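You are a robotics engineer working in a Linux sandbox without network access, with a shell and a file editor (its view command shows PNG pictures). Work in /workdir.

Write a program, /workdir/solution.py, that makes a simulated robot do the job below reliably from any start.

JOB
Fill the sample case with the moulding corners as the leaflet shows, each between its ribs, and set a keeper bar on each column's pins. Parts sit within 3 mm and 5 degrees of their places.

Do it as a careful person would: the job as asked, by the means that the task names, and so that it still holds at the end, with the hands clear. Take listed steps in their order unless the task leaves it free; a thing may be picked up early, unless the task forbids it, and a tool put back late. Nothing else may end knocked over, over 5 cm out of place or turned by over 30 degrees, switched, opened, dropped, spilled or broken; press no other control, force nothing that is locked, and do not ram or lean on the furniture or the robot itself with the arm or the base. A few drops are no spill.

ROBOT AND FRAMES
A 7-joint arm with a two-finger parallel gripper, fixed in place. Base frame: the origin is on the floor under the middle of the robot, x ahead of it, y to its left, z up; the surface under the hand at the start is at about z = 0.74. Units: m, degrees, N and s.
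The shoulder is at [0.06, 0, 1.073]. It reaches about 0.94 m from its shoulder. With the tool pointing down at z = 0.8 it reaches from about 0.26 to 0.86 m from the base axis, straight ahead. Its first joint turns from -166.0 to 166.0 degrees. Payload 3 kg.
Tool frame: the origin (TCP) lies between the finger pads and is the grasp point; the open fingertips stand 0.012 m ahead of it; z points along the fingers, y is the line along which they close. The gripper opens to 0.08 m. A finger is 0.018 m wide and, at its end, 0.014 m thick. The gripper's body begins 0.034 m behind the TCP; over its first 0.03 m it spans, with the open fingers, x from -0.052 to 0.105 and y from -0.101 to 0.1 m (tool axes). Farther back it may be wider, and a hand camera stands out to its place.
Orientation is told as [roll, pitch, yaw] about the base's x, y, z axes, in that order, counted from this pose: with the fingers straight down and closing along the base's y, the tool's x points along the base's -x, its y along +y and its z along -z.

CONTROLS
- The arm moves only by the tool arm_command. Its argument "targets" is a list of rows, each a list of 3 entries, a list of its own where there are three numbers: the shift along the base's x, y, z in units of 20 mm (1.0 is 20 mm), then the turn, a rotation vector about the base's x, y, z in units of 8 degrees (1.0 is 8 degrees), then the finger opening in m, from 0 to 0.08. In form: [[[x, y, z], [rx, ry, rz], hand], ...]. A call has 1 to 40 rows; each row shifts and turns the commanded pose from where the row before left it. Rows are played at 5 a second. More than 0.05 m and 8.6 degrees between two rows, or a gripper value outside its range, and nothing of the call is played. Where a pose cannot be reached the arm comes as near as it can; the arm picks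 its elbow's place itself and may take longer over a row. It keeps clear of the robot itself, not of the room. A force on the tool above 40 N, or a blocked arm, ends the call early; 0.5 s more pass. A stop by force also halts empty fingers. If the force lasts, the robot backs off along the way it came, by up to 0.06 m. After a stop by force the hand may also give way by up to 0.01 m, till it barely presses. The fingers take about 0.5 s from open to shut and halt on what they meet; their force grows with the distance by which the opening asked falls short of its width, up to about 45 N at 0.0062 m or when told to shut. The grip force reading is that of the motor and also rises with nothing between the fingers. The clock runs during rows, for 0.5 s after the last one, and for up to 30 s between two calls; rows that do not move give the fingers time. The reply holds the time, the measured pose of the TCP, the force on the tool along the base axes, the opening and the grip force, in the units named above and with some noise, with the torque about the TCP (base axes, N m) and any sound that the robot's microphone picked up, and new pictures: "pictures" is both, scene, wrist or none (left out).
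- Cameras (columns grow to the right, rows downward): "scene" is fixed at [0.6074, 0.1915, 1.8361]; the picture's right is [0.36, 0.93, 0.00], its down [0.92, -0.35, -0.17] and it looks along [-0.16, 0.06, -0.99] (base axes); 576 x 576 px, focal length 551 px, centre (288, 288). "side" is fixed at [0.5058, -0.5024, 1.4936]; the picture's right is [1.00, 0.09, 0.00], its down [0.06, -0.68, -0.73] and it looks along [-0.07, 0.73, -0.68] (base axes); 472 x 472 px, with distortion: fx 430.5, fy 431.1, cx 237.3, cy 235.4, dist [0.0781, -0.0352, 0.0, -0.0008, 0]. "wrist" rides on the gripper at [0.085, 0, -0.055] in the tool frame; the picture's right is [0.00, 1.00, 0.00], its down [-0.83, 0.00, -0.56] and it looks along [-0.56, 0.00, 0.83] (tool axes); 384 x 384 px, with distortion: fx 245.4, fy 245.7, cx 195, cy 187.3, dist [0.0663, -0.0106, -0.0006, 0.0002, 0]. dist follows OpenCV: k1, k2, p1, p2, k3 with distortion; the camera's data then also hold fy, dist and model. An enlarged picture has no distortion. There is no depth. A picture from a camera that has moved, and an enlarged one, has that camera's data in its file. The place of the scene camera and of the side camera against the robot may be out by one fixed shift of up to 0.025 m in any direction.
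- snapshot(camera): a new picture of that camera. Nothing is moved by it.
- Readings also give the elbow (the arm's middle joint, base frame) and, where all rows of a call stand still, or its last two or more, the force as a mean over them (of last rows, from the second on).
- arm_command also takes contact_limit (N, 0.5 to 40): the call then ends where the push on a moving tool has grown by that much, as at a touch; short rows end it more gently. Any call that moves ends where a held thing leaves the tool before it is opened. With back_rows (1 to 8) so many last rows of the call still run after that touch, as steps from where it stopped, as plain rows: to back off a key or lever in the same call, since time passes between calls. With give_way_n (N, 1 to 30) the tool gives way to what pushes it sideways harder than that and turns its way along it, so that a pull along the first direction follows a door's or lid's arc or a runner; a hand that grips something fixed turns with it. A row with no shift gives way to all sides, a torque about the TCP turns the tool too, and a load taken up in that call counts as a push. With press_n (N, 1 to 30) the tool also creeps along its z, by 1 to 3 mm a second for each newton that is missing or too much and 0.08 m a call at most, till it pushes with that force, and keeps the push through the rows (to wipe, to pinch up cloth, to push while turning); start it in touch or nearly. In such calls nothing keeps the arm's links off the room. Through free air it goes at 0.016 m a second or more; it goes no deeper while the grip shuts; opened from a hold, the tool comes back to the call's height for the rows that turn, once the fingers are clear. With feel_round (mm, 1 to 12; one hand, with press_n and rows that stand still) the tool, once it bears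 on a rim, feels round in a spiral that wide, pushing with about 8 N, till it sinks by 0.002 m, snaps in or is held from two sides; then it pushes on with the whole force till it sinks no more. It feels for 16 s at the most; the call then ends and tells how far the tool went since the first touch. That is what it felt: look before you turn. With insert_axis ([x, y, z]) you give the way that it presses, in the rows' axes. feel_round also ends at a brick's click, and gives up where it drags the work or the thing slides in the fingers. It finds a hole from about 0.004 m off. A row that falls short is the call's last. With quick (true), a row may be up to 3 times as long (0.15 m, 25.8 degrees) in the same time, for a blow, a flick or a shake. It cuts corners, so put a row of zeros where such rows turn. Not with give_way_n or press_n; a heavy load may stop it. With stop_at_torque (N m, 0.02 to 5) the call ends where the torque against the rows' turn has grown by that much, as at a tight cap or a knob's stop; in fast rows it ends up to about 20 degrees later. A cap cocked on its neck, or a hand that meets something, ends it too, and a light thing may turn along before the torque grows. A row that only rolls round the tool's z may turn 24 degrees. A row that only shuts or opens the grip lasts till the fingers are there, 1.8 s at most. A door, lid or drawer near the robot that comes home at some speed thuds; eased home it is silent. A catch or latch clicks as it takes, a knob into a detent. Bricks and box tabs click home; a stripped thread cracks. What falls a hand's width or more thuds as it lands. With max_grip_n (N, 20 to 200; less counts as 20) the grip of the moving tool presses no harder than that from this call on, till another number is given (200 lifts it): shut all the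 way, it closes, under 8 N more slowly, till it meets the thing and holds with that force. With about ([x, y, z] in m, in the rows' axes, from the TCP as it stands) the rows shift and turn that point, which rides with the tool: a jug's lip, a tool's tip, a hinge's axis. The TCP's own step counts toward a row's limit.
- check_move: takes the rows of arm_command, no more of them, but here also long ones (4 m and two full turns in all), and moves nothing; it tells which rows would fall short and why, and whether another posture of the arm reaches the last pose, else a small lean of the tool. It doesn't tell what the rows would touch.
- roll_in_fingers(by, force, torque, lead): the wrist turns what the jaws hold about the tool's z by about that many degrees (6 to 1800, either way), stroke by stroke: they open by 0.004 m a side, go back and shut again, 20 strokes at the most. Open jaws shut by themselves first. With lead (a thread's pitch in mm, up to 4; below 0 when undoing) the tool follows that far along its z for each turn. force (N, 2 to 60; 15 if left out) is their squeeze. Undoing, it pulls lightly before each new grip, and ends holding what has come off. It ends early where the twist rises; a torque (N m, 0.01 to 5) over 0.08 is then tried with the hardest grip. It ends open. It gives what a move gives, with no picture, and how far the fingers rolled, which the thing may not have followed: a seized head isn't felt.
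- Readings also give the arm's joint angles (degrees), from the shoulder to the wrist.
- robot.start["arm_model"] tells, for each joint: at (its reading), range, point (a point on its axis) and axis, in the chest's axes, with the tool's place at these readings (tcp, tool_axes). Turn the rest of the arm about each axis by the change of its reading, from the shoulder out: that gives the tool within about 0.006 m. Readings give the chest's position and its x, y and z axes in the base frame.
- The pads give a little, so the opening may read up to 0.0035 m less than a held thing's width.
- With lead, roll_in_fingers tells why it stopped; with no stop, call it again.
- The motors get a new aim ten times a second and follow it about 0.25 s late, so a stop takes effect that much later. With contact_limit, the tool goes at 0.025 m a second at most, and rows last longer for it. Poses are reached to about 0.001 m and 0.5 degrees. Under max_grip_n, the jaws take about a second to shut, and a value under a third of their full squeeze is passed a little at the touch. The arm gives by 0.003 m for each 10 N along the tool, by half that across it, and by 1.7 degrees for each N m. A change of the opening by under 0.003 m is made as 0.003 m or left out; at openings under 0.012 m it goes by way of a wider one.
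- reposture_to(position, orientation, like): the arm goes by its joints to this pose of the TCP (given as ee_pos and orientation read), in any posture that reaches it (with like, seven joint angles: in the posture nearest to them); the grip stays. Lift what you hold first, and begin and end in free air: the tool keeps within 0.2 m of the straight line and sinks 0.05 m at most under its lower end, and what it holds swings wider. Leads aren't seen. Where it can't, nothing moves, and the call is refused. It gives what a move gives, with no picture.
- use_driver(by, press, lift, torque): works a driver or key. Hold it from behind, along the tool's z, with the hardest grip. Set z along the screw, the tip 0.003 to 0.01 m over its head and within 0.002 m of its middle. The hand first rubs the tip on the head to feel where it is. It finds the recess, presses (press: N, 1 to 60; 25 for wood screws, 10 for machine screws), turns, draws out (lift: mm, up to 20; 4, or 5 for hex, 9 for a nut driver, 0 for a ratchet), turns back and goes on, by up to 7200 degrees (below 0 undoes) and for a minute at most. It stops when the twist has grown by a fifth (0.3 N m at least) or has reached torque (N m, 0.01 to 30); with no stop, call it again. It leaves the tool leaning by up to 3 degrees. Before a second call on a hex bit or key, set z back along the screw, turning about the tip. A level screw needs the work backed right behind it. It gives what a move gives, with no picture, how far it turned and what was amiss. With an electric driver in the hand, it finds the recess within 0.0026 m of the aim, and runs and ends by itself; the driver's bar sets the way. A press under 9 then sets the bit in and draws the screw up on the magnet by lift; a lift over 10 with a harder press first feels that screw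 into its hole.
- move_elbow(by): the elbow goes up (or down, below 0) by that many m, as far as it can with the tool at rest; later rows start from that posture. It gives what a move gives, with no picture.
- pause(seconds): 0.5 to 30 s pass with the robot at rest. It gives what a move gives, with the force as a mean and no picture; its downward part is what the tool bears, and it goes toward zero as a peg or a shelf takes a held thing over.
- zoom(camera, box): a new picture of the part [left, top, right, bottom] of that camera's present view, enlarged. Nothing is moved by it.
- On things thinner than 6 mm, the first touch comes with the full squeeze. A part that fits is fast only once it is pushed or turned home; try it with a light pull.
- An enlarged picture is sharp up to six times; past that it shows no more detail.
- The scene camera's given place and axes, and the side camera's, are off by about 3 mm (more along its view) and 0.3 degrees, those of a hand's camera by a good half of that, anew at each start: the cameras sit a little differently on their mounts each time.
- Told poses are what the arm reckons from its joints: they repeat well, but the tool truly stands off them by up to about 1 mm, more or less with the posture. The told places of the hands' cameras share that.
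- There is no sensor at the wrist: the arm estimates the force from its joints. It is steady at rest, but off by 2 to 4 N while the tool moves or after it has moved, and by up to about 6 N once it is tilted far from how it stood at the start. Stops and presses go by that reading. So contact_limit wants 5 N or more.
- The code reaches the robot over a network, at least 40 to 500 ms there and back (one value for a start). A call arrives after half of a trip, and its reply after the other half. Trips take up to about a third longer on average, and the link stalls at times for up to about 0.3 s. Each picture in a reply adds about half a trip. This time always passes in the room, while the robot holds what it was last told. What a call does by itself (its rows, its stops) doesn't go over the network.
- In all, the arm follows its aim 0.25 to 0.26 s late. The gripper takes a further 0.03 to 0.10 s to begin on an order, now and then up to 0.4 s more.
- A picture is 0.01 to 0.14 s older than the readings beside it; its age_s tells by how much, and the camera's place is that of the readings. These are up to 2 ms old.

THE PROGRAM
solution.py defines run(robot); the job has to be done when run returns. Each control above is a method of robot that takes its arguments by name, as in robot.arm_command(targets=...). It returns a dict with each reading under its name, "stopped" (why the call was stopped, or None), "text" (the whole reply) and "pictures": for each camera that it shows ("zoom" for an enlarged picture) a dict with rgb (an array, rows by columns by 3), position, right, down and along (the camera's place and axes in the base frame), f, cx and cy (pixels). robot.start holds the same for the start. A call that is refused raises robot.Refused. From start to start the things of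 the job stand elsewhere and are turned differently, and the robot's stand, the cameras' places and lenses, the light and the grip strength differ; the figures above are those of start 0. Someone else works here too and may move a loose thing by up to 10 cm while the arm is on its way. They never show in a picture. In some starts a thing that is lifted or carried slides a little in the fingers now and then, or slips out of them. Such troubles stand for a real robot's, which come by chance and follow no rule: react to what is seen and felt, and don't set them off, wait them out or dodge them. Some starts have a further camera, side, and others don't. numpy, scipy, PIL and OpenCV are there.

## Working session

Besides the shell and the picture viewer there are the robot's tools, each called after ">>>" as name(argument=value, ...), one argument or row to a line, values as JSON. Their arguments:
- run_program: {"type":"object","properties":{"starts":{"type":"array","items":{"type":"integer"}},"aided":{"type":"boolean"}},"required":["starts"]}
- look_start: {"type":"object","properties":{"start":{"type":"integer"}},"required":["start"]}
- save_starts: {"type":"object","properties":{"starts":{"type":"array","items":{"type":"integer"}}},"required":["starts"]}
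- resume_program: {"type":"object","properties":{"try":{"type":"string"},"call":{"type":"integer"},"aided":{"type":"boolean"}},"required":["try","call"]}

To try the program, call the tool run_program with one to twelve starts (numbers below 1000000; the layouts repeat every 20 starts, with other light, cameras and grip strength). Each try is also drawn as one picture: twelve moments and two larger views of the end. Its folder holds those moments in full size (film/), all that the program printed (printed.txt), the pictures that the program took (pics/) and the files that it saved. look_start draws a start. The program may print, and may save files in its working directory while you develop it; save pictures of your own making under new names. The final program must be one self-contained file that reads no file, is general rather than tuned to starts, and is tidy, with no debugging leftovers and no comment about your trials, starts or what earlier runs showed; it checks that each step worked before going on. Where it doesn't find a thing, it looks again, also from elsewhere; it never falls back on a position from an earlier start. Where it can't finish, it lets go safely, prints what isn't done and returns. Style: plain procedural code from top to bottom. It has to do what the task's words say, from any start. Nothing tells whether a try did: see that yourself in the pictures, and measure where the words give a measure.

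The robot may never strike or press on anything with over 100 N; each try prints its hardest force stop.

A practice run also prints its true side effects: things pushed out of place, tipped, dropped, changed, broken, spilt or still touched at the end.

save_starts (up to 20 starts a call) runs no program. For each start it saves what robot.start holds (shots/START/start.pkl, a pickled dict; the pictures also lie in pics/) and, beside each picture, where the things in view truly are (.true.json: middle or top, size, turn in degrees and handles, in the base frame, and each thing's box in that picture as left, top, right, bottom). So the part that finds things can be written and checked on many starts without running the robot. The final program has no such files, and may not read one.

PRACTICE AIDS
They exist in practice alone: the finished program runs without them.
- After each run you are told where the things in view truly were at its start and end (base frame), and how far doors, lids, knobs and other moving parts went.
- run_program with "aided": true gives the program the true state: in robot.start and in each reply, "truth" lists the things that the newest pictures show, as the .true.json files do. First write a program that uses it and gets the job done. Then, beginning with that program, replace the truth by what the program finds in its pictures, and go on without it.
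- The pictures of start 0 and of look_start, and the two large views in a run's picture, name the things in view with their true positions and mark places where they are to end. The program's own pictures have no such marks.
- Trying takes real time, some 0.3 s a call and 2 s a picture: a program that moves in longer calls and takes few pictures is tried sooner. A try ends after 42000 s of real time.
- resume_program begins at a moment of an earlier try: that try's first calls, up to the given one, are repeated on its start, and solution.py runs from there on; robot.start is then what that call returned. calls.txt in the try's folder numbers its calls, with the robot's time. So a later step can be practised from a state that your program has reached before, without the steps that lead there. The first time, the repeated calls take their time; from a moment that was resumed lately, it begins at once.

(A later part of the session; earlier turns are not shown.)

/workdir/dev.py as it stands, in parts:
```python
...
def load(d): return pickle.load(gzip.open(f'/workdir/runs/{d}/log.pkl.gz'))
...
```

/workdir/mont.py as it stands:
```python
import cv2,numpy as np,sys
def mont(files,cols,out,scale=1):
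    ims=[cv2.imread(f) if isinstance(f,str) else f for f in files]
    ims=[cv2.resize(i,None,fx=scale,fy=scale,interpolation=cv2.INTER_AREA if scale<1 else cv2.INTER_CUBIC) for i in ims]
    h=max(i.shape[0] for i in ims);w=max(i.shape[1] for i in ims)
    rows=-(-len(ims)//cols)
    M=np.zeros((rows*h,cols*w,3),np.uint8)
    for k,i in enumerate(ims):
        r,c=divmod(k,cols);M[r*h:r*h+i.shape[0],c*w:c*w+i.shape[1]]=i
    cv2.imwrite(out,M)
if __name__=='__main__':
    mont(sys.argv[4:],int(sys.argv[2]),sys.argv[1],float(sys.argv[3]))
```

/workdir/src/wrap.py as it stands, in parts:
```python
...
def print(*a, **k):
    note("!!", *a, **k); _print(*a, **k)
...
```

```bash
cd /workdir && cat src/2_vision.py src/4_finding.py
```

```text
# ---------------------------------------------------------------- pictures

def view_of(picture, mount=np.eye(4), fingers=np.empty((0, 3, 3))):
    """A picture with its camera, its colour gradients and the fingers that cover part of it."""
    camera = np.eye(4)
    axes = np.stack([picture["right"], picture["down"], picture["along"]], 1)
    camera[:3, :3], camera[:3, 3] = Rotation.from_matrix(axes).as_matrix(), picture["position"]
    rgb = np.asarray(picture["rgb"], np.float32)
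    opponent = cv2.GaussianBlur(rgb @ np.float32([[0.33, 1, 0.5], [0.34, -1, 0.5], [0.33, 0, -1]]), (0, 0), 0.7)
    dx, dy = cv2.Sobel(opponent, -1, 1, 0) / 8, cv2.Sobel(opponent, -1, 0, 1) / 8
    contrast = norm(np.hypot(dx, dy), axis=2) / (cv2.GaussianBlur(rgb.mean(2), (0, 0), 1.5) + 15)
    return SimpleNamespace(rgb=rgb, camera=camera @ mount, fingers=fingers,
                           dx=dx, dy=dy, edges=np.log(0.03 + contrast),
                           focal=np.array([picture["f"], picture.get("fy", picture["f"])]),
                           centre=np.array([picture["cx"], picture["cy"]]) - 0.5,
                           lens=picture.get("dist", np.zeros(5)))


def project(view, points):
    local = apply(inv(view.camera), points)
    depth = np.maximum(local[..., 2], 1e-3)
    x, y = local[..., 0] / depth, local[..., 1] / depth
    k1, k2, p1, p2, k3 = view.lens
    r = np.minimum(x * x + y * y, 2)
    gain = 1 + r * (k1 + r * (k2 + r * k3))
    bent = [x * gain + 2 * p1 * x * y + p2 * (r + 2 * x * x), y * gain + 2 * p2 * x * y + p1 * (r + 2 * y * y)]
    return np.stack(bent, -1) * view.focal + view.centre


def sample(image, pixels):
    """The image's values at a grid of pixel positions."""
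    return cv2.remap(image, np.float32(pixels), None, cv2.INTER_CUBIC, borderMode=cv2.BORDER_REPLICATE)


def in_sight(view, points, faces):
    """Which points lie in the picture and behind none of these triangles or the fingers."""
    pixels = project(view, points)
    seen = (pixels.min(1) > 3) & (pixels.max(1) < len(view.rgb) - 4)
    eye = view.camera[:3, 3]
    faces = np.concatenate([view.fingers, *faces]) - eye
    faces = faces[np.linalg.det(faces) < -1e-13]
    rays = points[seen] - eye
    a, b, c = np.float32(inv(faces).transpose(2, 0, 1)) @ np.float32(rays.T)
    seen[seen] = ~((a >= 0) & (b >= 0) & (c >= 0) & (a + b + c > 1 + 0.0004 / norm(rays, axis=1))).any(0)
    return seen


def visible_edges(view, shape, at, blockers=(), creases=True):
    """The points and directions of the shape's edges that the view shows."""
    to_eye = apply(inv(at), view.camera[:3, 3]) - shape.points
    left, right = (to_eye * shape.left).sum(1) > 0, (to_eye * shape.right).sum(1) > 0
    sharp = (shape.left * shape.right).sum(1) < 0.75
    keep = (left ^ right) | (left & right & sharp & creases)
    keep[keep] = in_sight(view, apply(at, shape.points[keep]), [apply(at, shape.faces), *blockers])
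    return shape.points[keep], shape.directions[keep]


def find_edges(view, at, points, directions, reach):
    """Across each model edge: its normal in the picture, the way to the best edge found, and a weight."""
    pixels = project(view, apply(at, points))
    along = project(view, apply(at, points + 1e-4 * directions)) - pixels
    along /= norm(along, axis=1, keepdims=True) + 1e-12
    normals = along[:, ::-1] * (-1, 1)
    steps = np.arange(-reach - 1, reach + 1.01, 0.5)
    slope = 0
    for shift in (-1.5, 0, 1.5):
        line = (pixels + shift * along)[:, None] + steps[:, None] * normals[:, None]
        slope += sample(view.dx, line) * normals[:, :1, None] + sample(view.dy, line) * normals[:, 1:, None]
    strength = norm(slope, axis=2) / 3
    before, here, after = strength[:, :-2], strength[:, 1:-1], strength[:, 2:]
    merit = ((here >= before) & (here > after) & (here > 0.8)) * np.sqrt(here) * np.exp(-(steps[1:-1] / reach) ** 2)
    best = np.arange(len(points)), merit.argmax(1)
    fraction = 0.25 * (before - after)[best] / np.minimum((before - 2 * here + after)[best], -1e-6)
    weights = (merit[best] > 0) * np.minimum(here[best] / 4, 1)
    return normals, steps[1:-1][best[1]] + np.clip(fraction, -0.25, 0.25), weights


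def edge_match(view, at, points, directions):
    """The correlation between the model's edges and the picture's, in a band round the former."""
    ends = project(view, apply(at, points[:, None] + directions[:, None] * [[-EDGE_STEP / 2], [EDGE_STEP / 2]]))
    drawn = cv2.polylines(np.zeros(view.edges.shape, np.uint8), np.int32(ends * 16), False, 255, 1, cv2.LINE_AA, 4)
    band = cv2.dilate(drawn, np.ones((7, 7), np.uint8)) > 0
    return np.corrcoef(np.minimum(cv2.GaussianBlur(drawn, (0, 0), 1.2), 100)[band], view.edges[band])[0, 1]


def fit(views, kind, guess, slack, reaches, pivot=None, blockers=()):
    """Fit a shape's edges to the views. Returns its pose and how well the edges match (up to 1).

    slack is how far the guess may be off, along and about the pivot's axes (mm and degrees);
    reaches are the pixels to search in each round; blockers are meshes that may hide the shape.
    """
    shape = SHAPES[kind]
    pivot = guess @ pose(shape.middle) if pivot is None else pivot
    offset = inv(pivot) @ guess
    scale = np.r_[np.array(slack[:3]) / 1000, np.radians(slack[3:])]
    change, at = np.zeros(6), guess
    for turn, reach in enumerate(reaches):
        if turn % 2 == 0:
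            edges = [(view, *visible_edges(view, shape, at, blockers, creases=kind != "case")) for view in views]
            edges = [(view, points, directions) for view, points, directions in edges if len(points) >= 40]
            if not edges:
                return guess, 0.0
        varied = [pivot @ nudge((change + 1e-3 * axis) * scale) @ offset for axis in np.eye(6)]
        rows = []
        for view, points, directions in edges:
            normals, gaps, weights = find_edges(view, at, points, directions, reach)
            shifts = project(view, [apply(other, points) for other in varied]) - project(view, apply(at, points))
            rows.append(np.c_[(shifts * normals).sum(2).T / 1e-3, gaps, weights])
        rows = np.concatenate(rows)
        slopes, gaps, weights, step = rows[:, :6], rows[:, 6], rows[:, 7], np.zeros(6)
        for spread in np.linspace(reach, reach / 3, 6):
            weighted = slopes.T * weights / (1 + ((gaps - slopes @ step) / spread) ** 2) ** 2 / reach ** 2
            step = np.linalg.solve(weighted @ slopes + np.eye(6), weighted @ gaps - change)
        change += step
        at = pivot @ nudge(change * scale) @ offset
    return at, np.average([edge_match(view, at, *edge) for view, *edge in edges],
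                          weights=[len(points) for _, points, _ in edges])


def follow(views, kind, expected, alternatives, slack, **options):
    """Fit a thing where it is expected; a freer fit from another pose wins only if it is clearly better."""
    at, match = fit(views, kind, expected, (0.5, 0.5, 0.4, 0.3, 0.4, 0.5), (3, 2, 1.5, 1.5), **options)
    fits = [fit(views, kind, guess, slack, (10, 8, 5, 3, 2, 1.5), **options) for guess in alternatives]
    rival = max(fits, key=lambda entry: entry[1])
    return rival if rival[1] > match + 0.04 else (at, match)


def grid(middle, half_x, half_y, cell=CELL):
    """Level points: columns run along x, rows along y."""
    x, y = np.meshgrid(np.arange(-half_x, half_x, cell), np.arange(-half_y, half_y, cell))
    return np.stack([x, y, 0 * x], -1) + middle


def drawing(outlines, yaw, radius, cell=CELL):
    """Turned outlines in the sixteenths of a cell that OpenCV draws with, for a pattern of this radius."""
    return [np.int32((apply(pose(yaw=yaw), outline)[:, :2] / cell + radius) * 16) for outline in outlines]


def spot_case(view, around, half):
    """The case's rough pose, from the pattern of its wooden ribs and walls; None if it is not distinct."""
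    def thin_lines(image):
        return cv2.GaussianBlur(image, (0, 0), 1) - cv2.GaussianBlur(image, (0, 0), 2.5)

    radius, cell = 80, 0.003
    points = grid(around, half, half, cell)
    plan = sample(view.rgb, project(view, points))
    wood = np.clip(100 * thin_lines((plan[..., 0] - plan[..., 2]) / (plan.sum(2) + 60)), -1, 1)
    lines = [apply(at, [(length, v, 0), (v, v, 0), (v, length, 0)]) for at, v, length in ribs()]
    lines.append(SQUARE[[0, 1, 2, 3, 0]] * (0.159, 0.155, 0))
    matches = []
    for yaw in np.arange(0, 360, 1.5):
        pattern = np.zeros((2 * radius + 1, 2 * radius + 1), np.uint8)
        cv2.polylines(pattern, drawing(lines, yaw, radius, cell), False, 255, 1, cv2.LINE_AA, 4)
        pattern = thin_lines(np.float32(pattern))
        _, score, _, (x, y) = cv2.minMaxLoc(cv2.matchTemplate(wood, pattern / abs(pattern).sum(), cv2.TM_CCORR))
        matches.append((score, yaw, points[y + radius, x + radius]))
    score, yaw, middle = max(matches)
    rival = max(other for other, turn, _ in matches if abs((turn - yaw + 180) % 360 - 180) > 20)
    return raised(pose(middle, yaw), -0.004) if score > max(0.15, 1.4 * rival) else None


def colour_shares(rgb, balance):
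    """For each pixel, how far it belongs to each colour of the palette."""
    def tint(colours):
        r, g, b = np.moveaxis(np.log(np.maximum(np.float32(colours), 0) + 0.1), -1, 0)
        return np.stack([(r + g + b) / 1.2, 1.3 * np.arcsinh((r - g) / 0.1), 1.5 * np.arcsinh((b - g) / 0.15)], -1)

    level = cv2.GaussianBlur(np.float32(cv2.medianBlur(np.uint8(rgb.mean(2)), 101)), (0, 0), 15) + 1
    relative = cv2.GaussianBlur(rgb, (0, 0), 1) / balance / level[..., None]
    likeness = np.exp(-2 * norm(tint(relative)[:, :, None] - tint(list(PALETTE.values())), axis=3))
    return likeness / likeness.sum(2, keepdims=True)


def colour_plan(views, points, balance):
    """The colour shares at a grid of points. Views from straight above count less, as they glare."""
    plan = 0
    for view in views:
        uncovered = np.ones(view.edges.shape, np.uint8)
        for triangle in np.int32(project(view, view.fingers)):
            cv2.fillConvexPoly(uncovered, triangle, 0)
        shares = colour_shares(view.rgb, balance) * uncovered[..., None]
        rays = points - view.camera[:3, 3]
        slant = np.degrees(np.arctan2(norm(rays[..., :2], axis=2), -rays[..., 2]))
        weights = np.exp(-((slant - 30) / 18) ** 2)
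        plan += cv2.remap(shares, np.float32(project(view, points)), None, cv2.INTER_LINEAR) * weights[..., None]
    return np.float32(plan / (plan.sum(2, keepdims=True) + 0.01))


def peaks_of(scores, least):
    """The rows and columns of the local maxima, highest first."""
    peaks = np.argwhere((scores == cv2.dilate(scores, np.ones((5, 5), np.uint8))) & (scores > least))
    return sorted(map(tuple, peaks), key=lambda peak: -scores[peak])


def spot_corners(share, points):
    """The poses of the middles of L-shaped patches in one colour's plan, the clearest first."""
    outline, radius = footprint("round") - footprint("round").mean(0), 28
    share = cv2.morphologyEx(share, cv2.MORPH_TOPHAT, np.ones((19, 19), np.uint8))
    patterns, scores = [], []
    for yaw in range(0, 360, 5):
        inside = np.zeros((2 * radius + 1, 2 * radius + 1), np.uint8)
        cv2.fillPoly(inside, drawing([outline], yaw, radius), 1, shift=4)
        around = cv2.dilate(inside, np.ones((7, 7), np.uint8)) - inside
        patterns.append(inside)
        scores.append(cv2.filter2D(share, -1, inside / inside.sum() - around / around.sum(),
                                   borderType=cv2.BORDER_CONSTANT))
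    turns, taken, spots = np.argmax(scores, 0), np.pad(np.zeros(share.shape, np.uint8), radius), []
    for row, column in peaks_of(np.max(scores, 0), 0.15):
        inside = patterns[turns[row, column]]
        patch = taken[row:row + len(inside), column:column + len(inside)]
        if (patch & inside).sum() < 0.35 * inside.sum():
            patch |= inside
            spots.append(pose(points[row, column], 5 * turns[row, column]))
    return spots


def spot_bars(wood, points):
    """The poses of strips of wood with a hole at either end, the clearest first."""
    rim = np.uint8(abs(norm(np.mgrid[-3:4, -3:4], axis=0) * CELL - 0.0048) < 0.001)
    holes = cv2.erode(wood, rim) - wood
    spots = []
    for a, b in combinations(peaks_of(holes, 0.02)[:60], 2):
        way = points[b] - points[a]
        strip = wood[tuple(np.int32(np.linspace(a, b, 40) + 0.5).T)].mean()
        if abs(norm(way) - 2 * PIN_X) < 0.012 and strip > 0.35:
            spots.append((strip * min(holes[a], holes[b]), points[a] + way / 2, np.arctan2(way[1], way[0])))
    return [pose(middle, np.degrees(yaw)) for _, middle, yaw in sorted(spots, key=lambda spot: -spot[0])]


def read_panel(panel, balance):
    """The colours by column in a picture of the case at 2 mm a pixel, and how sure the least sure one is."""
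    shares = colour_shares(panel, balance)
    certainty, colours = 1, []
    for column, profile in enumerate(PROFILES):
        v = WIDTH[profile] / 2
        legs = [point for u in (0.035, 0.042, 0.049) for point in ((u, v, 0), (v, u, 0))]
        x, y, _ = np.int32([apply(slot(column, row), legs) / 0.002 + (81.5, 79.5, 0) for row in range(ROWS)]).T
        votes = shares[y, x, :ROWS].mean(0)
        rows, chosen = linear_sum_assignment(votes, maximize=True)
        certainty = min(certainty, *votes[rows, chosen])
        colours.append([COLOURS[k] for k in chosen])
    return certainty, colours


def read_panels(rgb, balance):
    """The clearest picture of the filled case on the leaflet: its certainty, its colours and its outline.

    The hand camera sees the leaflet upside down, with the case's near left corner at the top right.
    """
    rgb = np.asarray(rgb, np.float32)
    grey = cv2.GaussianBlur(rgb[..., 2], (0, 0), 1)
    paper = cv2.morphologyEx(grey, cv2.MORPH_CLOSE, np.ones((len(grey) * 3 // 4,) * 2, np.uint8))
    readings = [(0, None, None)]
    for darkness in (0.5, 0.6, 0.7, 0.8):
        ink = cv2.morphologyEx(np.uint8(grey < darkness * paper), cv2.MORPH_OPEN, np.ones((3, 3), np.uint8))
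        for contour in cv2.findContours(ink, cv2.RETR_LIST, cv2.CHAIN_APPROX_SIMPLE)[0]:
            hull = cv2.convexHull(contour)
            outline = np.float32(cv2.approxPolyDP(hull, 0.03 * cv2.arcLength(hull, True), True))[:, 0]
            if len(outline) == 4 and cv2.contourArea(outline) > 2500:
                outline = np.roll(outline, -np.argmax(outline @ (1, -1)), 0)
                warp = cv2.getPerspectiveTransform(outline, np.float32([(0, 158), (162, 158), (162, 0), (0, 0)]))
                readings.append((*read_panel(cv2.warpPerspective(rgb, warp, (162, 158)), balance), outline))
    return max(readings, key=lambda reading: reading[0])


# ---------------------------------------------------------------- finding things

def locate_case(job):
    """Find the case from afar, then from close by. If that fails, swing the arm aside and look again."""
    pictures = job.robot.start["pictures"]
    for bearing in (None, 0, 50, -30):
        if bearing is not None:
            move(job, pose(yaw=bearing) @ pose((0.42, 0, 1.06), pitch=-15) @ TOOL_DOWN)
            pictures = {name: job.robot.snapshot(camera=name)["pictures"][name] for name in pictures}
        for picture in pictures.values():
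            job.case = spot_case(view_of(picture), (0.3, 0, 0.765), 0.9)
            views = [] if job.case is None else look_at(job, ((0.02, 0, 0), 0.30, 0, 20))
            guess = spot_case(views[0], raised(job.case, 0.004)[:3, 3], 0.32) if views else None
            if guess is not None:
                job.case, match = fit(views, "case", guess, (5, 5, 10, 1, 1, 2), (5, 4, 3, 2, 2, 1.5))
                if match > 0.4:
                    return views[0]
    raise Unfinished("the sample case is nowhere to be seen")


def calibrate(job, overview):
    """See the case from several sides and solve for its pose and for how the hand camera sits on its mount."""
    felt = np.median(sample(overview.rgb, project(overview, apply(job.case, grid(0, 0.12, 0.12)))), (0, 1))
    job.balance = felt / felt.mean()
    views = [overview] + look_at(job, ((0.06, 0.03, 0), 0.17, -50, 0), ((-0.05, 0, 0), 0.16, 0, 20),
                                 ((0, -0.05, 0), 0.17, 50, 0), ((0, 0.05, 0), 0.17, 130, 0))
    told = [view.camera for view in views]
    level = pose(job.case[:3, 3], heading(job.case))
    scale = np.array([0.002] * 3 + [0.004] * 3 + [0.01] * 3 + [0.002, 0.002, 0.02])

    def errors(change, targets):
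        job.mount, job.case = nudge((change * scale)[:6]), level @ nudge((change * scale)[6:])
        for view, camera in zip(views, told):
            view.camera = camera @ job.mount
        return np.concatenate([change] + [(project(view, apply(job.case, points)) - pixels).ravel() * weight
                                          for view, points, pixels, weight in targets])

    for reach in (8, 5, 3):
        targets, matches = [], []
        for view in views:
            at, match = fit([view], "case", job.case, (4, 4, 4, 1, 1, 1), (reach, reach, 4, 3, 2, 1.5))
            points = visible_edges(view, SHAPES["case"], at)[0][::20]
            targets.append((view, points, project(view, apply(at, points)), 8 * match ** 2 / len(points) ** 0.5))
            matches.append(match)
        errors(least_squares(errors, np.zeros(12), args=[targets]).x, targets)
    note("calibrated", np.round(matches, 2), job.mount[:3, 3].round(4), job.case[:3, 3].round(4), heading(job.case).round(2))  #DEV
    if len(views) < 3 or np.median(matches) < 0.4:
        raise Unfinished("the ribs of the case cannot be made out")


def read_leaflet(job):
    """The colours of each column from far to near, read twice: from the whole leaflet and enlarged."""
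    for y, distance, pitch in ((0, 0.32, -20), (-0.06, 0.30, -10), (0.06, 0.30, -20), (0, 0.38, -25)):
        for view in look_at(job, ((0.27, y, 0.09), distance, 0, pitch)):
            _, colours, outline = read_panels(view.rgb, job.balance)
            if colours:
                middle, half = outline.mean(0), 0.75 * np.ptp(outline, axis=0).max()
                box = np.clip(np.r_[middle - half, middle + half], 0, len(view.rgb)).astype(int).tolist()
                enlarged = job.robot.zoom(camera="wrist", box=box)["pictures"]["zoom"]
                certainty, again, _ = read_panels(enlarged["rgb"], job.balance)
                note("leaflet", round(float(certainty), 2), again == colours)  #DEV
                if certainty > 0.15 and again == colours:
                    return colours
    raise Unfinished("the leaflet cannot be read")


def meshes_near(job, point, but):
    """The meshes of the things round a point, which may hide something there."""
    return [apply(other.at, SHAPES[other.kind].faces) for other in job.things
            if other is not but and not other.lost
            and (other.kind == "bar" or norm(middle_of(other.kind, other.at) - point) < 0.16)]


def guesses(job, views, middle, halves, levels):
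    """Rough poses for the lost things, from the colours in a part of the case frame at these heights."""
    lost = [thing for thing in job.things if thing.lost]
    for level in levels:
        points = grid((*middle[:2], level), *halves)
        plan = colour_plan(views, apply(job.case, points + (0, 0, 0.01)), job.balance)
        plan[(points[..., 0] > 0.21) & (abs(points[..., 1]) < 0.24)] = 0  # the pictures on the leaflet
        for colour in {thing.colour for thing in lost}:
            k = COLOURS.index(colour)
            if colour == "wood":
                spots = spot_bars(plan[..., k], points)
            else:
                spots = spot_corners(plan[..., k] * (plan[..., :ROWS].argmax(2) == k), points)
            for thing, spot in product(lost, spots[:7]):
                if thing.colour == colour:
                    yield thing, job.case @ spot @ pose(-footprint(thing.kind).mean(0))


def identify(job, views, candidates, slack):
    """Fit the lost things from these rough poses and note each where it matches best."""
    fits = [(*fit(views, thing.kind, guess, slack, (6, 5, 4, 3, 2, 2, 1.5, 1.5),
                  blockers=meshes_near(job, guess[:3, 3], thing)), thing) for thing, guess in candidates]
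    for at, match, thing in sorted(fits, key=lambda entry: -entry[1]):
        taken = any(norm(middle_of(other.kind, other.at) - middle_of(thing.kind, at)) < 0.011
                    for other in job.things if not other.lost)
        if thing.lost and match > GOOD_MATCH and not taken:
            backward = thing.kind == "bar" and at[:3, 0] @ job.case[:3, 0] < 0
            thing.at, thing.lost = at @ pose(yaw=180 * backward), False
            thing.match = match  #DEV


def survey(job, turn):
    """Look over the mat for the lost things; from the second turn on also round it and from other sides."""
    places = [(-0.09, 0.3), (0.02, 0.3), (0.13, 0.3), (0.13, -0.3), (0.02, -0.3), (-0.09, -0.3)]
    if turn:
        places = [(x * sign, y) for y, sign in ((0.42, 1), (0.22, -1), (0, 1), (-0.22, -1), (-0.42, 1))
                  for x in (-0.13, 0, 0.13)]
    views = look_at(job, *[((x, y, 0), 0.24, (0, 35, -35)[turn % 3], 15) for x, y in places])
    candidates = guesses(job, views, (0, 0), (0.31, 0.6), LEVELS if turn else [MAT_Z])
    identify(job, views, candidates, TUMBLED if turn else LYING)


def search(job, thing):
    """Find a thing again: round the place where it was last, then everywhere."""
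    thing.lost = True
    if thing.at is not None:
        middle = middle_of(thing.kind, inv(job.case) @ thing.at) * (1, 1, 0)
        if thing.kind == "bar":
            sights = [(middle + (x, 0, 0), 0.25, yaw, 15) for x, yaw in ((-0.1, -35), (-0.06, 35), (0.1, 35), (0.14, -35))]
        else:
            sights = [(middle, 0.22, yaw, 10) for yaw in (-55, 15, 85)]
        views = look_at(job, *sights)
        if views:
            identify(job, views, [(thing, thing.at), *guesses(job, views, middle, (0.26, 0.2), LEVELS)], TUMBLED)
    for turn in (1, 2, 3):
        if thing.lost:
            survey(job, turn)
    if thing.lost:
        raise Unfinished(f"the {thing.name} is nowhere to be seen")
    note("   found", report(job, thing.at), round(thing.match, 2))  #DEV
```

```bash
cd /workdir && cat src/5_grasp.py src/6_job.py src/wrap.py
```

```text
# ---------------------------------------------------------------- choosing a grip

def grips(kind):
    """Tool poses in the thing's frame, each with a cost. The camera should overlook the point or a hole."""
    w = WIDTH[kind]
    if kind == "bar":
        holds = [(0, (-0.073, 0, 0.013), 0), (1, (0.073, 0, 0.013), 180)]
    else:
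        holds = [(300 * abs(u - 0.042) + flip / 60, position, yaw + flip)
                 for u, flip in product((0.042, 0.047, 0.052, 0.037), (0, 180))
                 for position, yaw in (((u, w / 2, 0.0175), 0), ((w / 2, u, 0.0175), 90))]
    for (cost, position, yaw), lean in product(holds, range(-35, 21, 5)):
        yield cost + abs(lean) / 5, raised(pose(position, yaw, lean), 0.00012 * abs(lean)) @ TOOL_DOWN


def finger_room(job, tool, kind, obstacles):
    """How far each finger can stand off the thing at this pose; below zero where the hand does not fit."""
    if not (reachable(job, tool) and reachable(job, at_height(job, tool, TRAVEL)) and clear_of_backdrop(job, tool)):
        return -1
    if apply(inv(job.case) @ tool, HAND_POINTS)[:, 2].min() < 0.005:
        return -1
    local = apply(inv(tool), obstacles)
    if any(((local > low) & (local < high)).all(1).any() for low, high in HAND_BOXES + [[-0.002], [0.002]]):
        return -1
    _, y, z = local[(abs(local[:, 0]) < 0.011) & (local[:, 2] < 0.0105)].T
    thickness = np.interp(z, (-0.034, -0.007, 0.012), (0.028, 0.017, 0.014))
    return np.min(abs(y) - thickness - WIDTH[kind] / 2, initial=0.02)


def free_places(job, thing):
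    """Poses on the mat, beside the case, where the thing can be set down for a new grip."""
    others = [apply(other.at, SHAPES[other.kind].points[::5]) for other in job.things
              if other is not thing and not other.lost]
    crowd = cKDTree(np.concatenate([apply(job.case, SHAPES["case"].points), *others])[:, :2])
    yaw, xs = (0, [0]) if thing.kind == "bar" else (135, np.arange(-0.09, 0.14, 0.02))
    places = [job.case @ pose((x, side * y, MAT_Z), yaw) for x, y, side in product(xs, (0.223, 0.275, 0.328), (1, -1))]
    places = [at for at in places if crowd.query(apply(at, SHAPES[thing.kind].points)[:, :2])[0].min() > 0.012]
    return sorted(places, key=lambda at: norm(at[:3, 3] - job.tool[:3, 3]) + 2 * abs(norm(at[:2, 3]) - 0.55))


def obstacles_for(job, thing):
    """Points on the other things, and on what stands higher in the case than its ribs."""
    case = SHAPES["case"].points
    return np.concatenate([apply(job.case, case[case[:, 2] > 0.007])] + [
        apply(other.at, SHAPES[other.kind].points[::2]) for other in job.things if other is not thing and not other.lost])


def choose_grip(job, thing):
    """The best grip, the opening to come down with, and where to: the seat, or else a free place on the mat."""
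    obstacles = obstacles_for(job, thing)
    picks = []
    for cost, grip in grips(thing.kind):
        tool = thing.at @ grip
        # The jaws right a thing that lies on a slant, so the hand need not roll all the way with it.
        roll = np.degrees(np.arcsin(tool[2, 1]))
        for share in (0, 0.5, 1) if abs(roll) > 3 else (0,):
            righted = grip @ pose(roll=share * roll)
            room = finger_room(job, thing.at @ righted, thing.kind, obstacles)
            if room > 0.002:
                picks.append((cost + 600 * max(0, 0.011 - room) + share * abs(roll) / 5, grip, righted, room))
                break
    for goal in [job.case @ thing.seat] + free_places(job, thing):
        options = [(cost + 600 * max(0, 0.006 - room_there), righted, room) for cost, grip, righted, room in picks
                   if (room_there := finger_room(job, goal @ grip, thing.kind, obstacles)) > 0.003]
        if options:
            _, grip, room = min(options, key=lambda option: option[0])
            return grip, WIDTH[thing.kind] + np.clip(room, 0.004, 0.018), goal
    raise Setback("the hand finds no room to take it")


# ---------------------------------------------------------------- picking and placing

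def report(job, at):  #DEV
    local = inv(job.case) @ at  #DEV
    return f"{(local[:3, 3] * 1000).round(1)} yaw {heading(local):.1f} tilt {tilt(local):.1f}"  #DEV
def twist(d):  #DEV
    return f"{(d[:3, 3] * 1000).round(1)} {Rotation.from_matrix(d[:3, :3]).as_rotvec(degrees=True).round(1)}"  #DEV
def holding(job):
    return job.opening == 0 and job.width > 0.005


def pick(job, thing):
    """Look at the thing from close by and take it. Returns the grip and the pose to bring it to."""
    for _ in range(4):
        grip, opening, goal = choose_grip(job, thing)
        expected = thing.at
        if not move(job, at_height(job, expected @ grip, TRAVEL), step=0.035, opening=opening):
            raise Setback("the hand did not get over it")
        views, thing.lost = [look(job)], True
        middle = middle_of(thing.kind, inv(job.case) @ expected)
        identify(job, views, [(thing, expected), *guesses(job, views, middle, (0.1, 0.1), middle[2:])], LYING)
        if thing.lost:
            raise Setback("it is no longer where it was")
        note(thing.name, report(job, thing.at), f"m {thing.match:.2f} d {1000 * mismatch(thing.kind, expected, thing.at):.1f} grip", (grip[:3, 3] * 1000).round(), heading(grip @ TOOL_DOWN).round(), tilt(grip @ TOOL_DOWN).round(), round(opening, 3))  #DEV
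        if norm((thing.at @ grip - expected @ grip)[:3, 3]) < 0.004 and angle_between(thing.at, expected) < 4:
            break
    else:
        raise Setback("it is somewhere else at every look")

    tool = thing.at @ grip
    if not move(job, tool, step=0.01, contact_limit=8):
        raise Setback("the fingers met something on the way down")
    if norm((job.tool - tool)[:3, 3]) > 0.0006:
        move(job, tool)
    move(job, opening=0)
    if not -0.003 < job.width - WIDTH[thing.kind] < 0.0015:
        felt_width = job.width
        move(job, opening=max(opening, job.width + 0.006))
        raise Setback(f"the jaws closed to {1000 * felt_width:.0f} mm")
    return grip, goal


def see_grip(job, thing, view, grip):
    """How the thing really sits in the fingers: it may have slid along them or tipped."""
    slid = [job.tool @ pose((slide, 0, 0), pitch=tip) @ inv(grip)
            for slide, tip in product((0, -0.006, 0.006, -0.012, 0.012), (0, -8, 8))]
    at, match = follow([view], thing.kind, slid[0], slid, (5, 0.7, 3, 2, 5, 1), pivot=job.tool)
    note(f"   w {job.width * 1000:.1f} held m {match:.2f}", twist(inv(job.tool) @ at @ grip))  #DEV
    if match < FAIR_MATCH:
        raise Setback("it cannot be made out in the fingers")
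    return inv(at) @ job.tool


def carry(job, thing, grip, *goals, **options):
    """Move the held thing through these poses. Returns whether it got there."""
    arrived = move(job, *[goal @ grip for goal in goals], **options)
    thing.at = job.tool @ inv(grip)
    if not holding(job):
        raise Setback("it slipped out of the fingers")
    return arrived


def steer(job, thing, grip, goal):
    """Ease the held thing down to this pose in short moves, each making up for the last one's error."""
    for above in (0.002, 0, 0, 0, 0):
        carry(job, thing, grip, raised(goal, above))
        if mismatch(thing.kind, thing.at, goal) < 0.0008:
            return


def place(job, thing, grip, goal):
    """Bring the held thing over the goal, line it up by sight, lower it till it bears and let go."""
    high, low = (0.060, PIN_TOP + 0.008) if thing.kind == "bar" else (0.045, 0.013)
    if not carry(job, thing, grip, raised(thing.at, 0.008), at_height(job, thing.at, high), at_height(job, goal, high)):
        raise Setback("the arm was stopped on the way")
    grip = see_grip(job, thing, look(job), grip)
    carry(job, thing, grip, at_height(job, goal, high), at_height(job, goal, low), step=0.01, contact_limit=8)
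    for _ in range(5):
        view = look(job)
        grip = see_grip(job, thing, view, grip)
        covered = [apply(job.tool @ inv(grip), SHAPES[thing.kind].faces), *meshes_near(job, job.tool[:3, 3], thing)]
        case, match = fit([view], "case", job.case, (1.5, 1.5, 1, 0.01, 0.01, 0.2), (4, 3, 2, 1.5),
                          pivot=goal, blockers=covered)
        target = case @ inv(job.case) @ goal if match > FAIR_MATCH else goal
        note(f"   case m {match:.2f}", twist(inv(goal) @ target), end="")  #DEV
        steer(job, thing, grip, at_height(job, target, low - 0.005))
        note(f" steer {1000 * mismatch(thing.kind, thing.at, at_height(job, target, low - .005)):.1f}", end="")  #DEV
        carry(job, thing, grip, raised(target, -0.003), step=0.0015, contact_limit=7)
        note(" down", twist(inv(target) @ thing.at))  #DEV
        if thing.at[2, 3] < target[2, 3] + 0.0025:
            move(job, opening=WIDTH[thing.kind] + 0.006)
            thing.at = target
            return
        carry(job, thing, grip, raised(thing.at, 0.007), step=0.005)
    raise Setback("it does not go down into its place")


def put_aside(job, thing):
    """Lower whatever is still in the fingers onto a free place, let go, and lift the hand clear."""
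    if holding(job):
        rise(job)
        grip = inv(at_height(job, thing.at, 0)) @ at_height(job, job.tool, 0.0175)
        obstacles = obstacles_for(job, thing)
        tools = [at @ grip for at in free_places(job, thing) if finger_room(job, at @ grip, thing.kind, obstacles) > 0.003]
        if tools:
            move(job, at_height(job, tools[0], TRAVEL))
        move(job, at_height(job, job.aim, MAT_Z), step=0.004, contact_limit=7)
        thing.at = job.tool @ inv(grip)
        move(job, opening=job.width + 0.008)
    rise(job)


def seated(job, thing):
    return not thing.lost and mismatch(thing.kind, thing.at, job.case @ thing.seat) < 0.003


def confirm(job, things, views):
    """Measure where these things lie, starting from where they were; those that are not there are lost."""
    for thing in things:
        thing.at, match = follow(views, thing.kind, thing.at, [thing.at, raised(thing.at, 0.005)], TUMBLED,
                                 blockers=meshes_near(job, thing.at[:3, 3], thing))
        thing.lost = match < FAIR_MATCH
        note(f"   check {thing.name} m {match:.2f} off {1000 * mismatch(thing.kind, thing.at, job.case @ thing.seat):.1f}", twist(inv(job.case @ thing.seat) @ thing.at))  #DEV


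def install(job, thing):
    """Get one thing onto its seat, starting over from a fresh look whenever a step fails."""
    for attempt in range(10):
        if attempt or thing.lost:
            search(job, thing)
        try:
            if not seated(job, thing):
                place(job, thing, *pick(job, thing))
                rise(job)
                confirm(job, [thing], [look(job)])
        except Setback as setback:
            print(f"{thing.name}: {setback}")
            put_aside(job, thing)
            thing.lost = True
        if seated(job, thing):
            return
    raise Unfinished(f"the {thing.name} could not be seated")


def install_all(job, things):
    """Seat these things in their order, then look over the case and redo what is not right."""
    for _ in range(3):
        for thing in things:
            install(job, thing)
        confirm(job, things, look_at(job, *[((x, y, 0), 0.2, yaw, 10) for x, y, yaw in (
            (-0.05, -0.07, 30), (0.09, -0.07, 0), (0.09, 0.07, 0), (-0.05, 0.07, -30))]))
        if all(seated(job, thing) for thing in things):
            return
    raise Unfinished("not everything stays in its place")


# ---------------------------------------------------------------- the job

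def begin(robot):
    """What the steps share: the robot, the arm's measures, the last reading and what has been found."""
    model = robot.start["arm_model"]
    joints = np.array(model["point"])
    job = SimpleNamespace(robot=robot, opening=OPEN, mount=np.eye(4), balance=None, case=None, things=[],
                          shoulder=robot.start["chest position"] + joints[1],
                          arm_length=norm(joints[3] - joints[1]) + norm(joints[5] - joints[3]),
                          wrist=np.array(model["tool_axes"]) @ (joints[5] - model["tcp"]))
    take_reading(job, robot.start)
    job.aim = job.tool
    return job


def run(robot):
    job = begin(robot)
    home = job.tool
    try:
        calibrate(job, locate_case(job))
        corners = [SimpleNamespace(name=f"{profile} {colour} corner", kind=profile, colour=colour,
                                   seat=slot(column, row), at=None, lost=True)
                   for column, (profile, colours) in enumerate(zip(PROFILES, read_leaflet(job)))
                   for row, colour in enumerate(colours)]
        bars = [SimpleNamespace(name=f"keeper bar for the {profile} column", kind="bar", colour="wood",
                                seat=pose((0, (1 - column) * COLUMN_PITCH, POST_TOP)), at=None, lost=True)
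                for column, profile in enumerate(PROFILES)]
        job.things = corners + bars
        survey(job, 0)
        note("survey", [round(float(t.match), 2) if not t.lost else None for t in job.things])  #DEV
        install_all(job, corners)
        install_all(job, corners + bars)
        move(job, raised(job.tool, 0.05), home)
        print("Done: the 15 corners and the 3 keeper bars are in place.")
    except (Unfinished, robot.Refused) as reason:
        left = [thing for thing in job.things if not seated(job, thing)]
        if left:
            put_aside(job, left[0])
        print(f"Stopped: {reason}. Not in place: {', '.join(thing.name for thing in left) or 'everything'}.")


def note(*a, **k):
    print(*a, **k)
_run = run
np.set_printoptions(suppress=True)
_dev, _print = open("dev.txt", "w"), print
def note(*a, **k):
    _print(*a, **k, file=_dev, flush=True)
def print(*a, **k):
    note("!!", *a, **k); _print(*a, **k)
class _Tap:
    def __init__(s, robot):
        s._r = robot; s.start = robot.start; s.Refused = robot.Refused; s.log = [("start", {}, dict(robot.start))]
    def __getattr__(s, name):
        def call(**kw):
            try: r = getattr(s._r, name)(**kw)
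            except s._r.Refused as e:
                s.log.append((name, kw, str(e))); note("!! REFUSED", name, e); raise
            s.log.append((name, kw, dict(r)))
            if r.get("stopped") and not ("as much as was asked" in r["stopped"] and kw.get("contact_limit") == 7): note("!! #", len(s.log) - 1, r["stopped"])
            for line in r["text"].splitlines():
                if "sound" in line or "heard" in line: note("!! #", len(s.log) - 1, line)
            return r
        return call
def run(robot):
    import pickle, gzip
    tap = _Tap(robot)
    try: _run(tap)
    finally:
        with gzip.open("log.pkl.gz", "wb", compresslevel=1) as f: pickle.dump(tap.log, f)
```

```bash
cd /workdir && cat dev.py summ.py replay.py && ls runs && python -c "
from dev import *
import glob
L=load(glob.glob('runs/009*13*')[0])
print(L[0][2]['arm_model'])
print(L[0][2]['text'])
"
```

```text
import gzip,pickle,sys,time,glob
exec(open('/workdir/src/1_head.py').read())
for f in sorted(glob.glob('/workdir/src/[2-9]_*.py')): exec(open(f).read())
from mont import mont
np.set_printoptions(precision=4,suppress=True,linewidth=160)
def load(d): return pickle.load(gzip.open(f'/workdir/runs/{d}/log.pkl.gz'))
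def snaps(log): return [r for n,k,r in log if n=='snapshot']
def bgr(a): return np.ascontiguousarray(np.uint8(np.clip(a,0,255))[...,::-1])
class Fake:
    def __init__(s,start): s.start=start
def mk(job,r,width=0.08):
    v=view_of(r['pictures']['wrist'],job.mount); v.tool=v.camera@inv(job.lens@job.mount); v.fingers=apply(v.tool,finger_faces(width)); return v
def true_things(truth):
    out=[]
    for t in truth:
        n=t['name'].split()
        if n[0] in PROFILES:
            d=(LEG+WIDTH[n[0]])/4
            out.append(SimpleNamespace(kind=n[0],colour=n[1],at=pose((*t['centre'][:2],t['foot_top_z'][0]),t['yaw']+225)@pose((-d,-d,0))))
        elif 'bar' in n:
            out.append(SimpleNamespace(kind='bar',colour='wood',at=pose((*t['centre'][:2],t['foot_top_z'][0]),t['yaw'])))
    return out
def draw(img,view,kind,at,col=(0,255,0),k=1,blockers=()):
    p,_=visible_edges(view,SHAPES[kind],at,blockers,creases=kind!='case')
    for x,y in (project(view,apply(at,p))+.5)*k-.5: img[int(round(y)),int(round(x))]=col
def crop(view,kind,at,ats=(),k=5,half=55,blockers=()):
    img=cv2.resize(bgr(view.rgb),None,fx=k,fy=k,interpolation=cv2.INTER_CUBIC)
    for kk,a,col in ats:
        p,_=visible_edges(view,SHAPES[kk],a,blockers,creases=kk!='case')
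        for x,y in (project(view,apply(a,p))+.5)*k-.5: cv2.circle(img,(int(round(x)),int(round(y))),1,col,-1)
    c=(project(view,apply(at,SHAPES[kind].middle))*k)
    return cv2.getRectSubPix(img,(2*half*k,2*half*k),tuple(map(float,c.round()+.5)))
def calls(L,a,b):
    for i in range(a,min(b,len(L))):
        n,k,r=L[i]
        if n=='arm_command': print(i,len(k['targets']),k.get('contact_limit',''),r['time'],r['ee_pos'],r['orientation'],'F',r['force'],'w',r['gripper_width'],'J',np.int32(np.round(r['joint angles'])),(r['text'].split(']]')[-1].strip()[:260]))
import sys,re,glob,numpy as np
for d in sorted(glob.glob(f'/workdir/runs/{sys.argv[1]}*')):
    t=open(d+'/dev.txt').read(); f=lambda p:np.array([float(x) for x in re.findall(p,t)] or [np.nan])
    downs=np.array([[float(x) for x in m.split()] for m in re.findall(r' down \[([^\]]*)\]',t)] or [[0,0,0]])
    print(d.split('/')[-1],'leaf',re.findall(r'leaflet (.*)',t),'pick m',f(r' m (-?[0-9.]+) d ').min(),'held',f(r'held m (-?[0-9.]+)').min(),'case',f(r'case m (-?[0-9.]+)').min(),'check',f(r'check .* m (-?[0-9.]+)').min(),'off',f(r' off (-?[0-9.]+)').max(),'steer',f(r'steer (-?[0-9.]+)').max(),'descents',len(downs),'blocked',(downs[:,2]>2.5).sum(),'None' if 'None' in t else '')
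    for l in t.splitlines():
        if (l.startswith('!!') and 'Done' not in l) or 'found' in l or '!!' in l[2:]: print('    ',l[:l.find('!!')+100])
"""Replay a logged run through the code that made it, recording the fits."""
import sys,gzip,pickle,io,contextlib,numpy as np
def replay(d,src=None,hook=('fit',),quiet=True):
    L=pickle.load(gzip.open(f'/workdir/runs/{d}/log.pkl.gz')); G={}
    exec(open(src or f'/workdir/runs/{d}/solution.py').read().split('_run = run')[0],G)
    class End(Exception): pass
    class R:
        start=L[0][2]; i=0
        class Refused(Exception): pass
        def __getattr__(s,name):
            def call(**kw):
                R.i+=1
                if R.i>=len(L) or L[R.i][0]!=name: raise End(R.i)
                return L[R.i][2]
            return call
    rec=[]
    for h in hook:
        def wrap(f=G[h],h=h):
            def g(*a,**k):
                r=f(*a,**k); fr=sys._getframe(1)
                rec.append(dict(fn=h,caller=fr.f_code.co_name,call=R.i,a=a,k=k,r=r,name=getattr(fr.f_locals.get('thing'),'name',None))); return r
            return g
        G[h]=wrap()
    b=G['begin']; jobs=[]
    G['begin']=lambda r:(jobs.append(b(r)),jobs[0])[1]
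    try:
        with contextlib.redirect_stdout(io.StringIO() if quiet else sys.stdout): G['run'](R())
    except End as e: print('diverged at',e,'of',len(L))
    return rec,jobs[0],L
002_start18
003_start18
004_start18
005_start18
006_start18
007_start1
007_start12
007_start13
007_start14
007_start4
007_start8
008_start4
009_start1
009_start13
009_start14
009_start8Traceback (most recent call last):
  File "<string>", line 4, in <module>
    L=load(glob.glob('runs/009*13*')[0])
  File "/workdir/dev.py", line 6, in load
    def load(d): return pickle.load(gzip.open(f'/workdir/runs/{d}/log.pkl.gz'))
                                    ~~~~~~~~~^^^^^^^^^^^^^^^^^^^^^^^^^^^^^^^^^
    binary_file = GzipFile(filename, gz_mode, compresslevel)
    fileobj = self.myfileobj = builtins.open(filename, mode or 'rb')
                               ~~~~~~~~~~~~~^^^^^^^^^^^^^^^^^^^^^^^^
FileNotFoundError: [Errno 2] No such file or directory: '/workdir/runs/runs/009_start13/log.pkl.gz'
```

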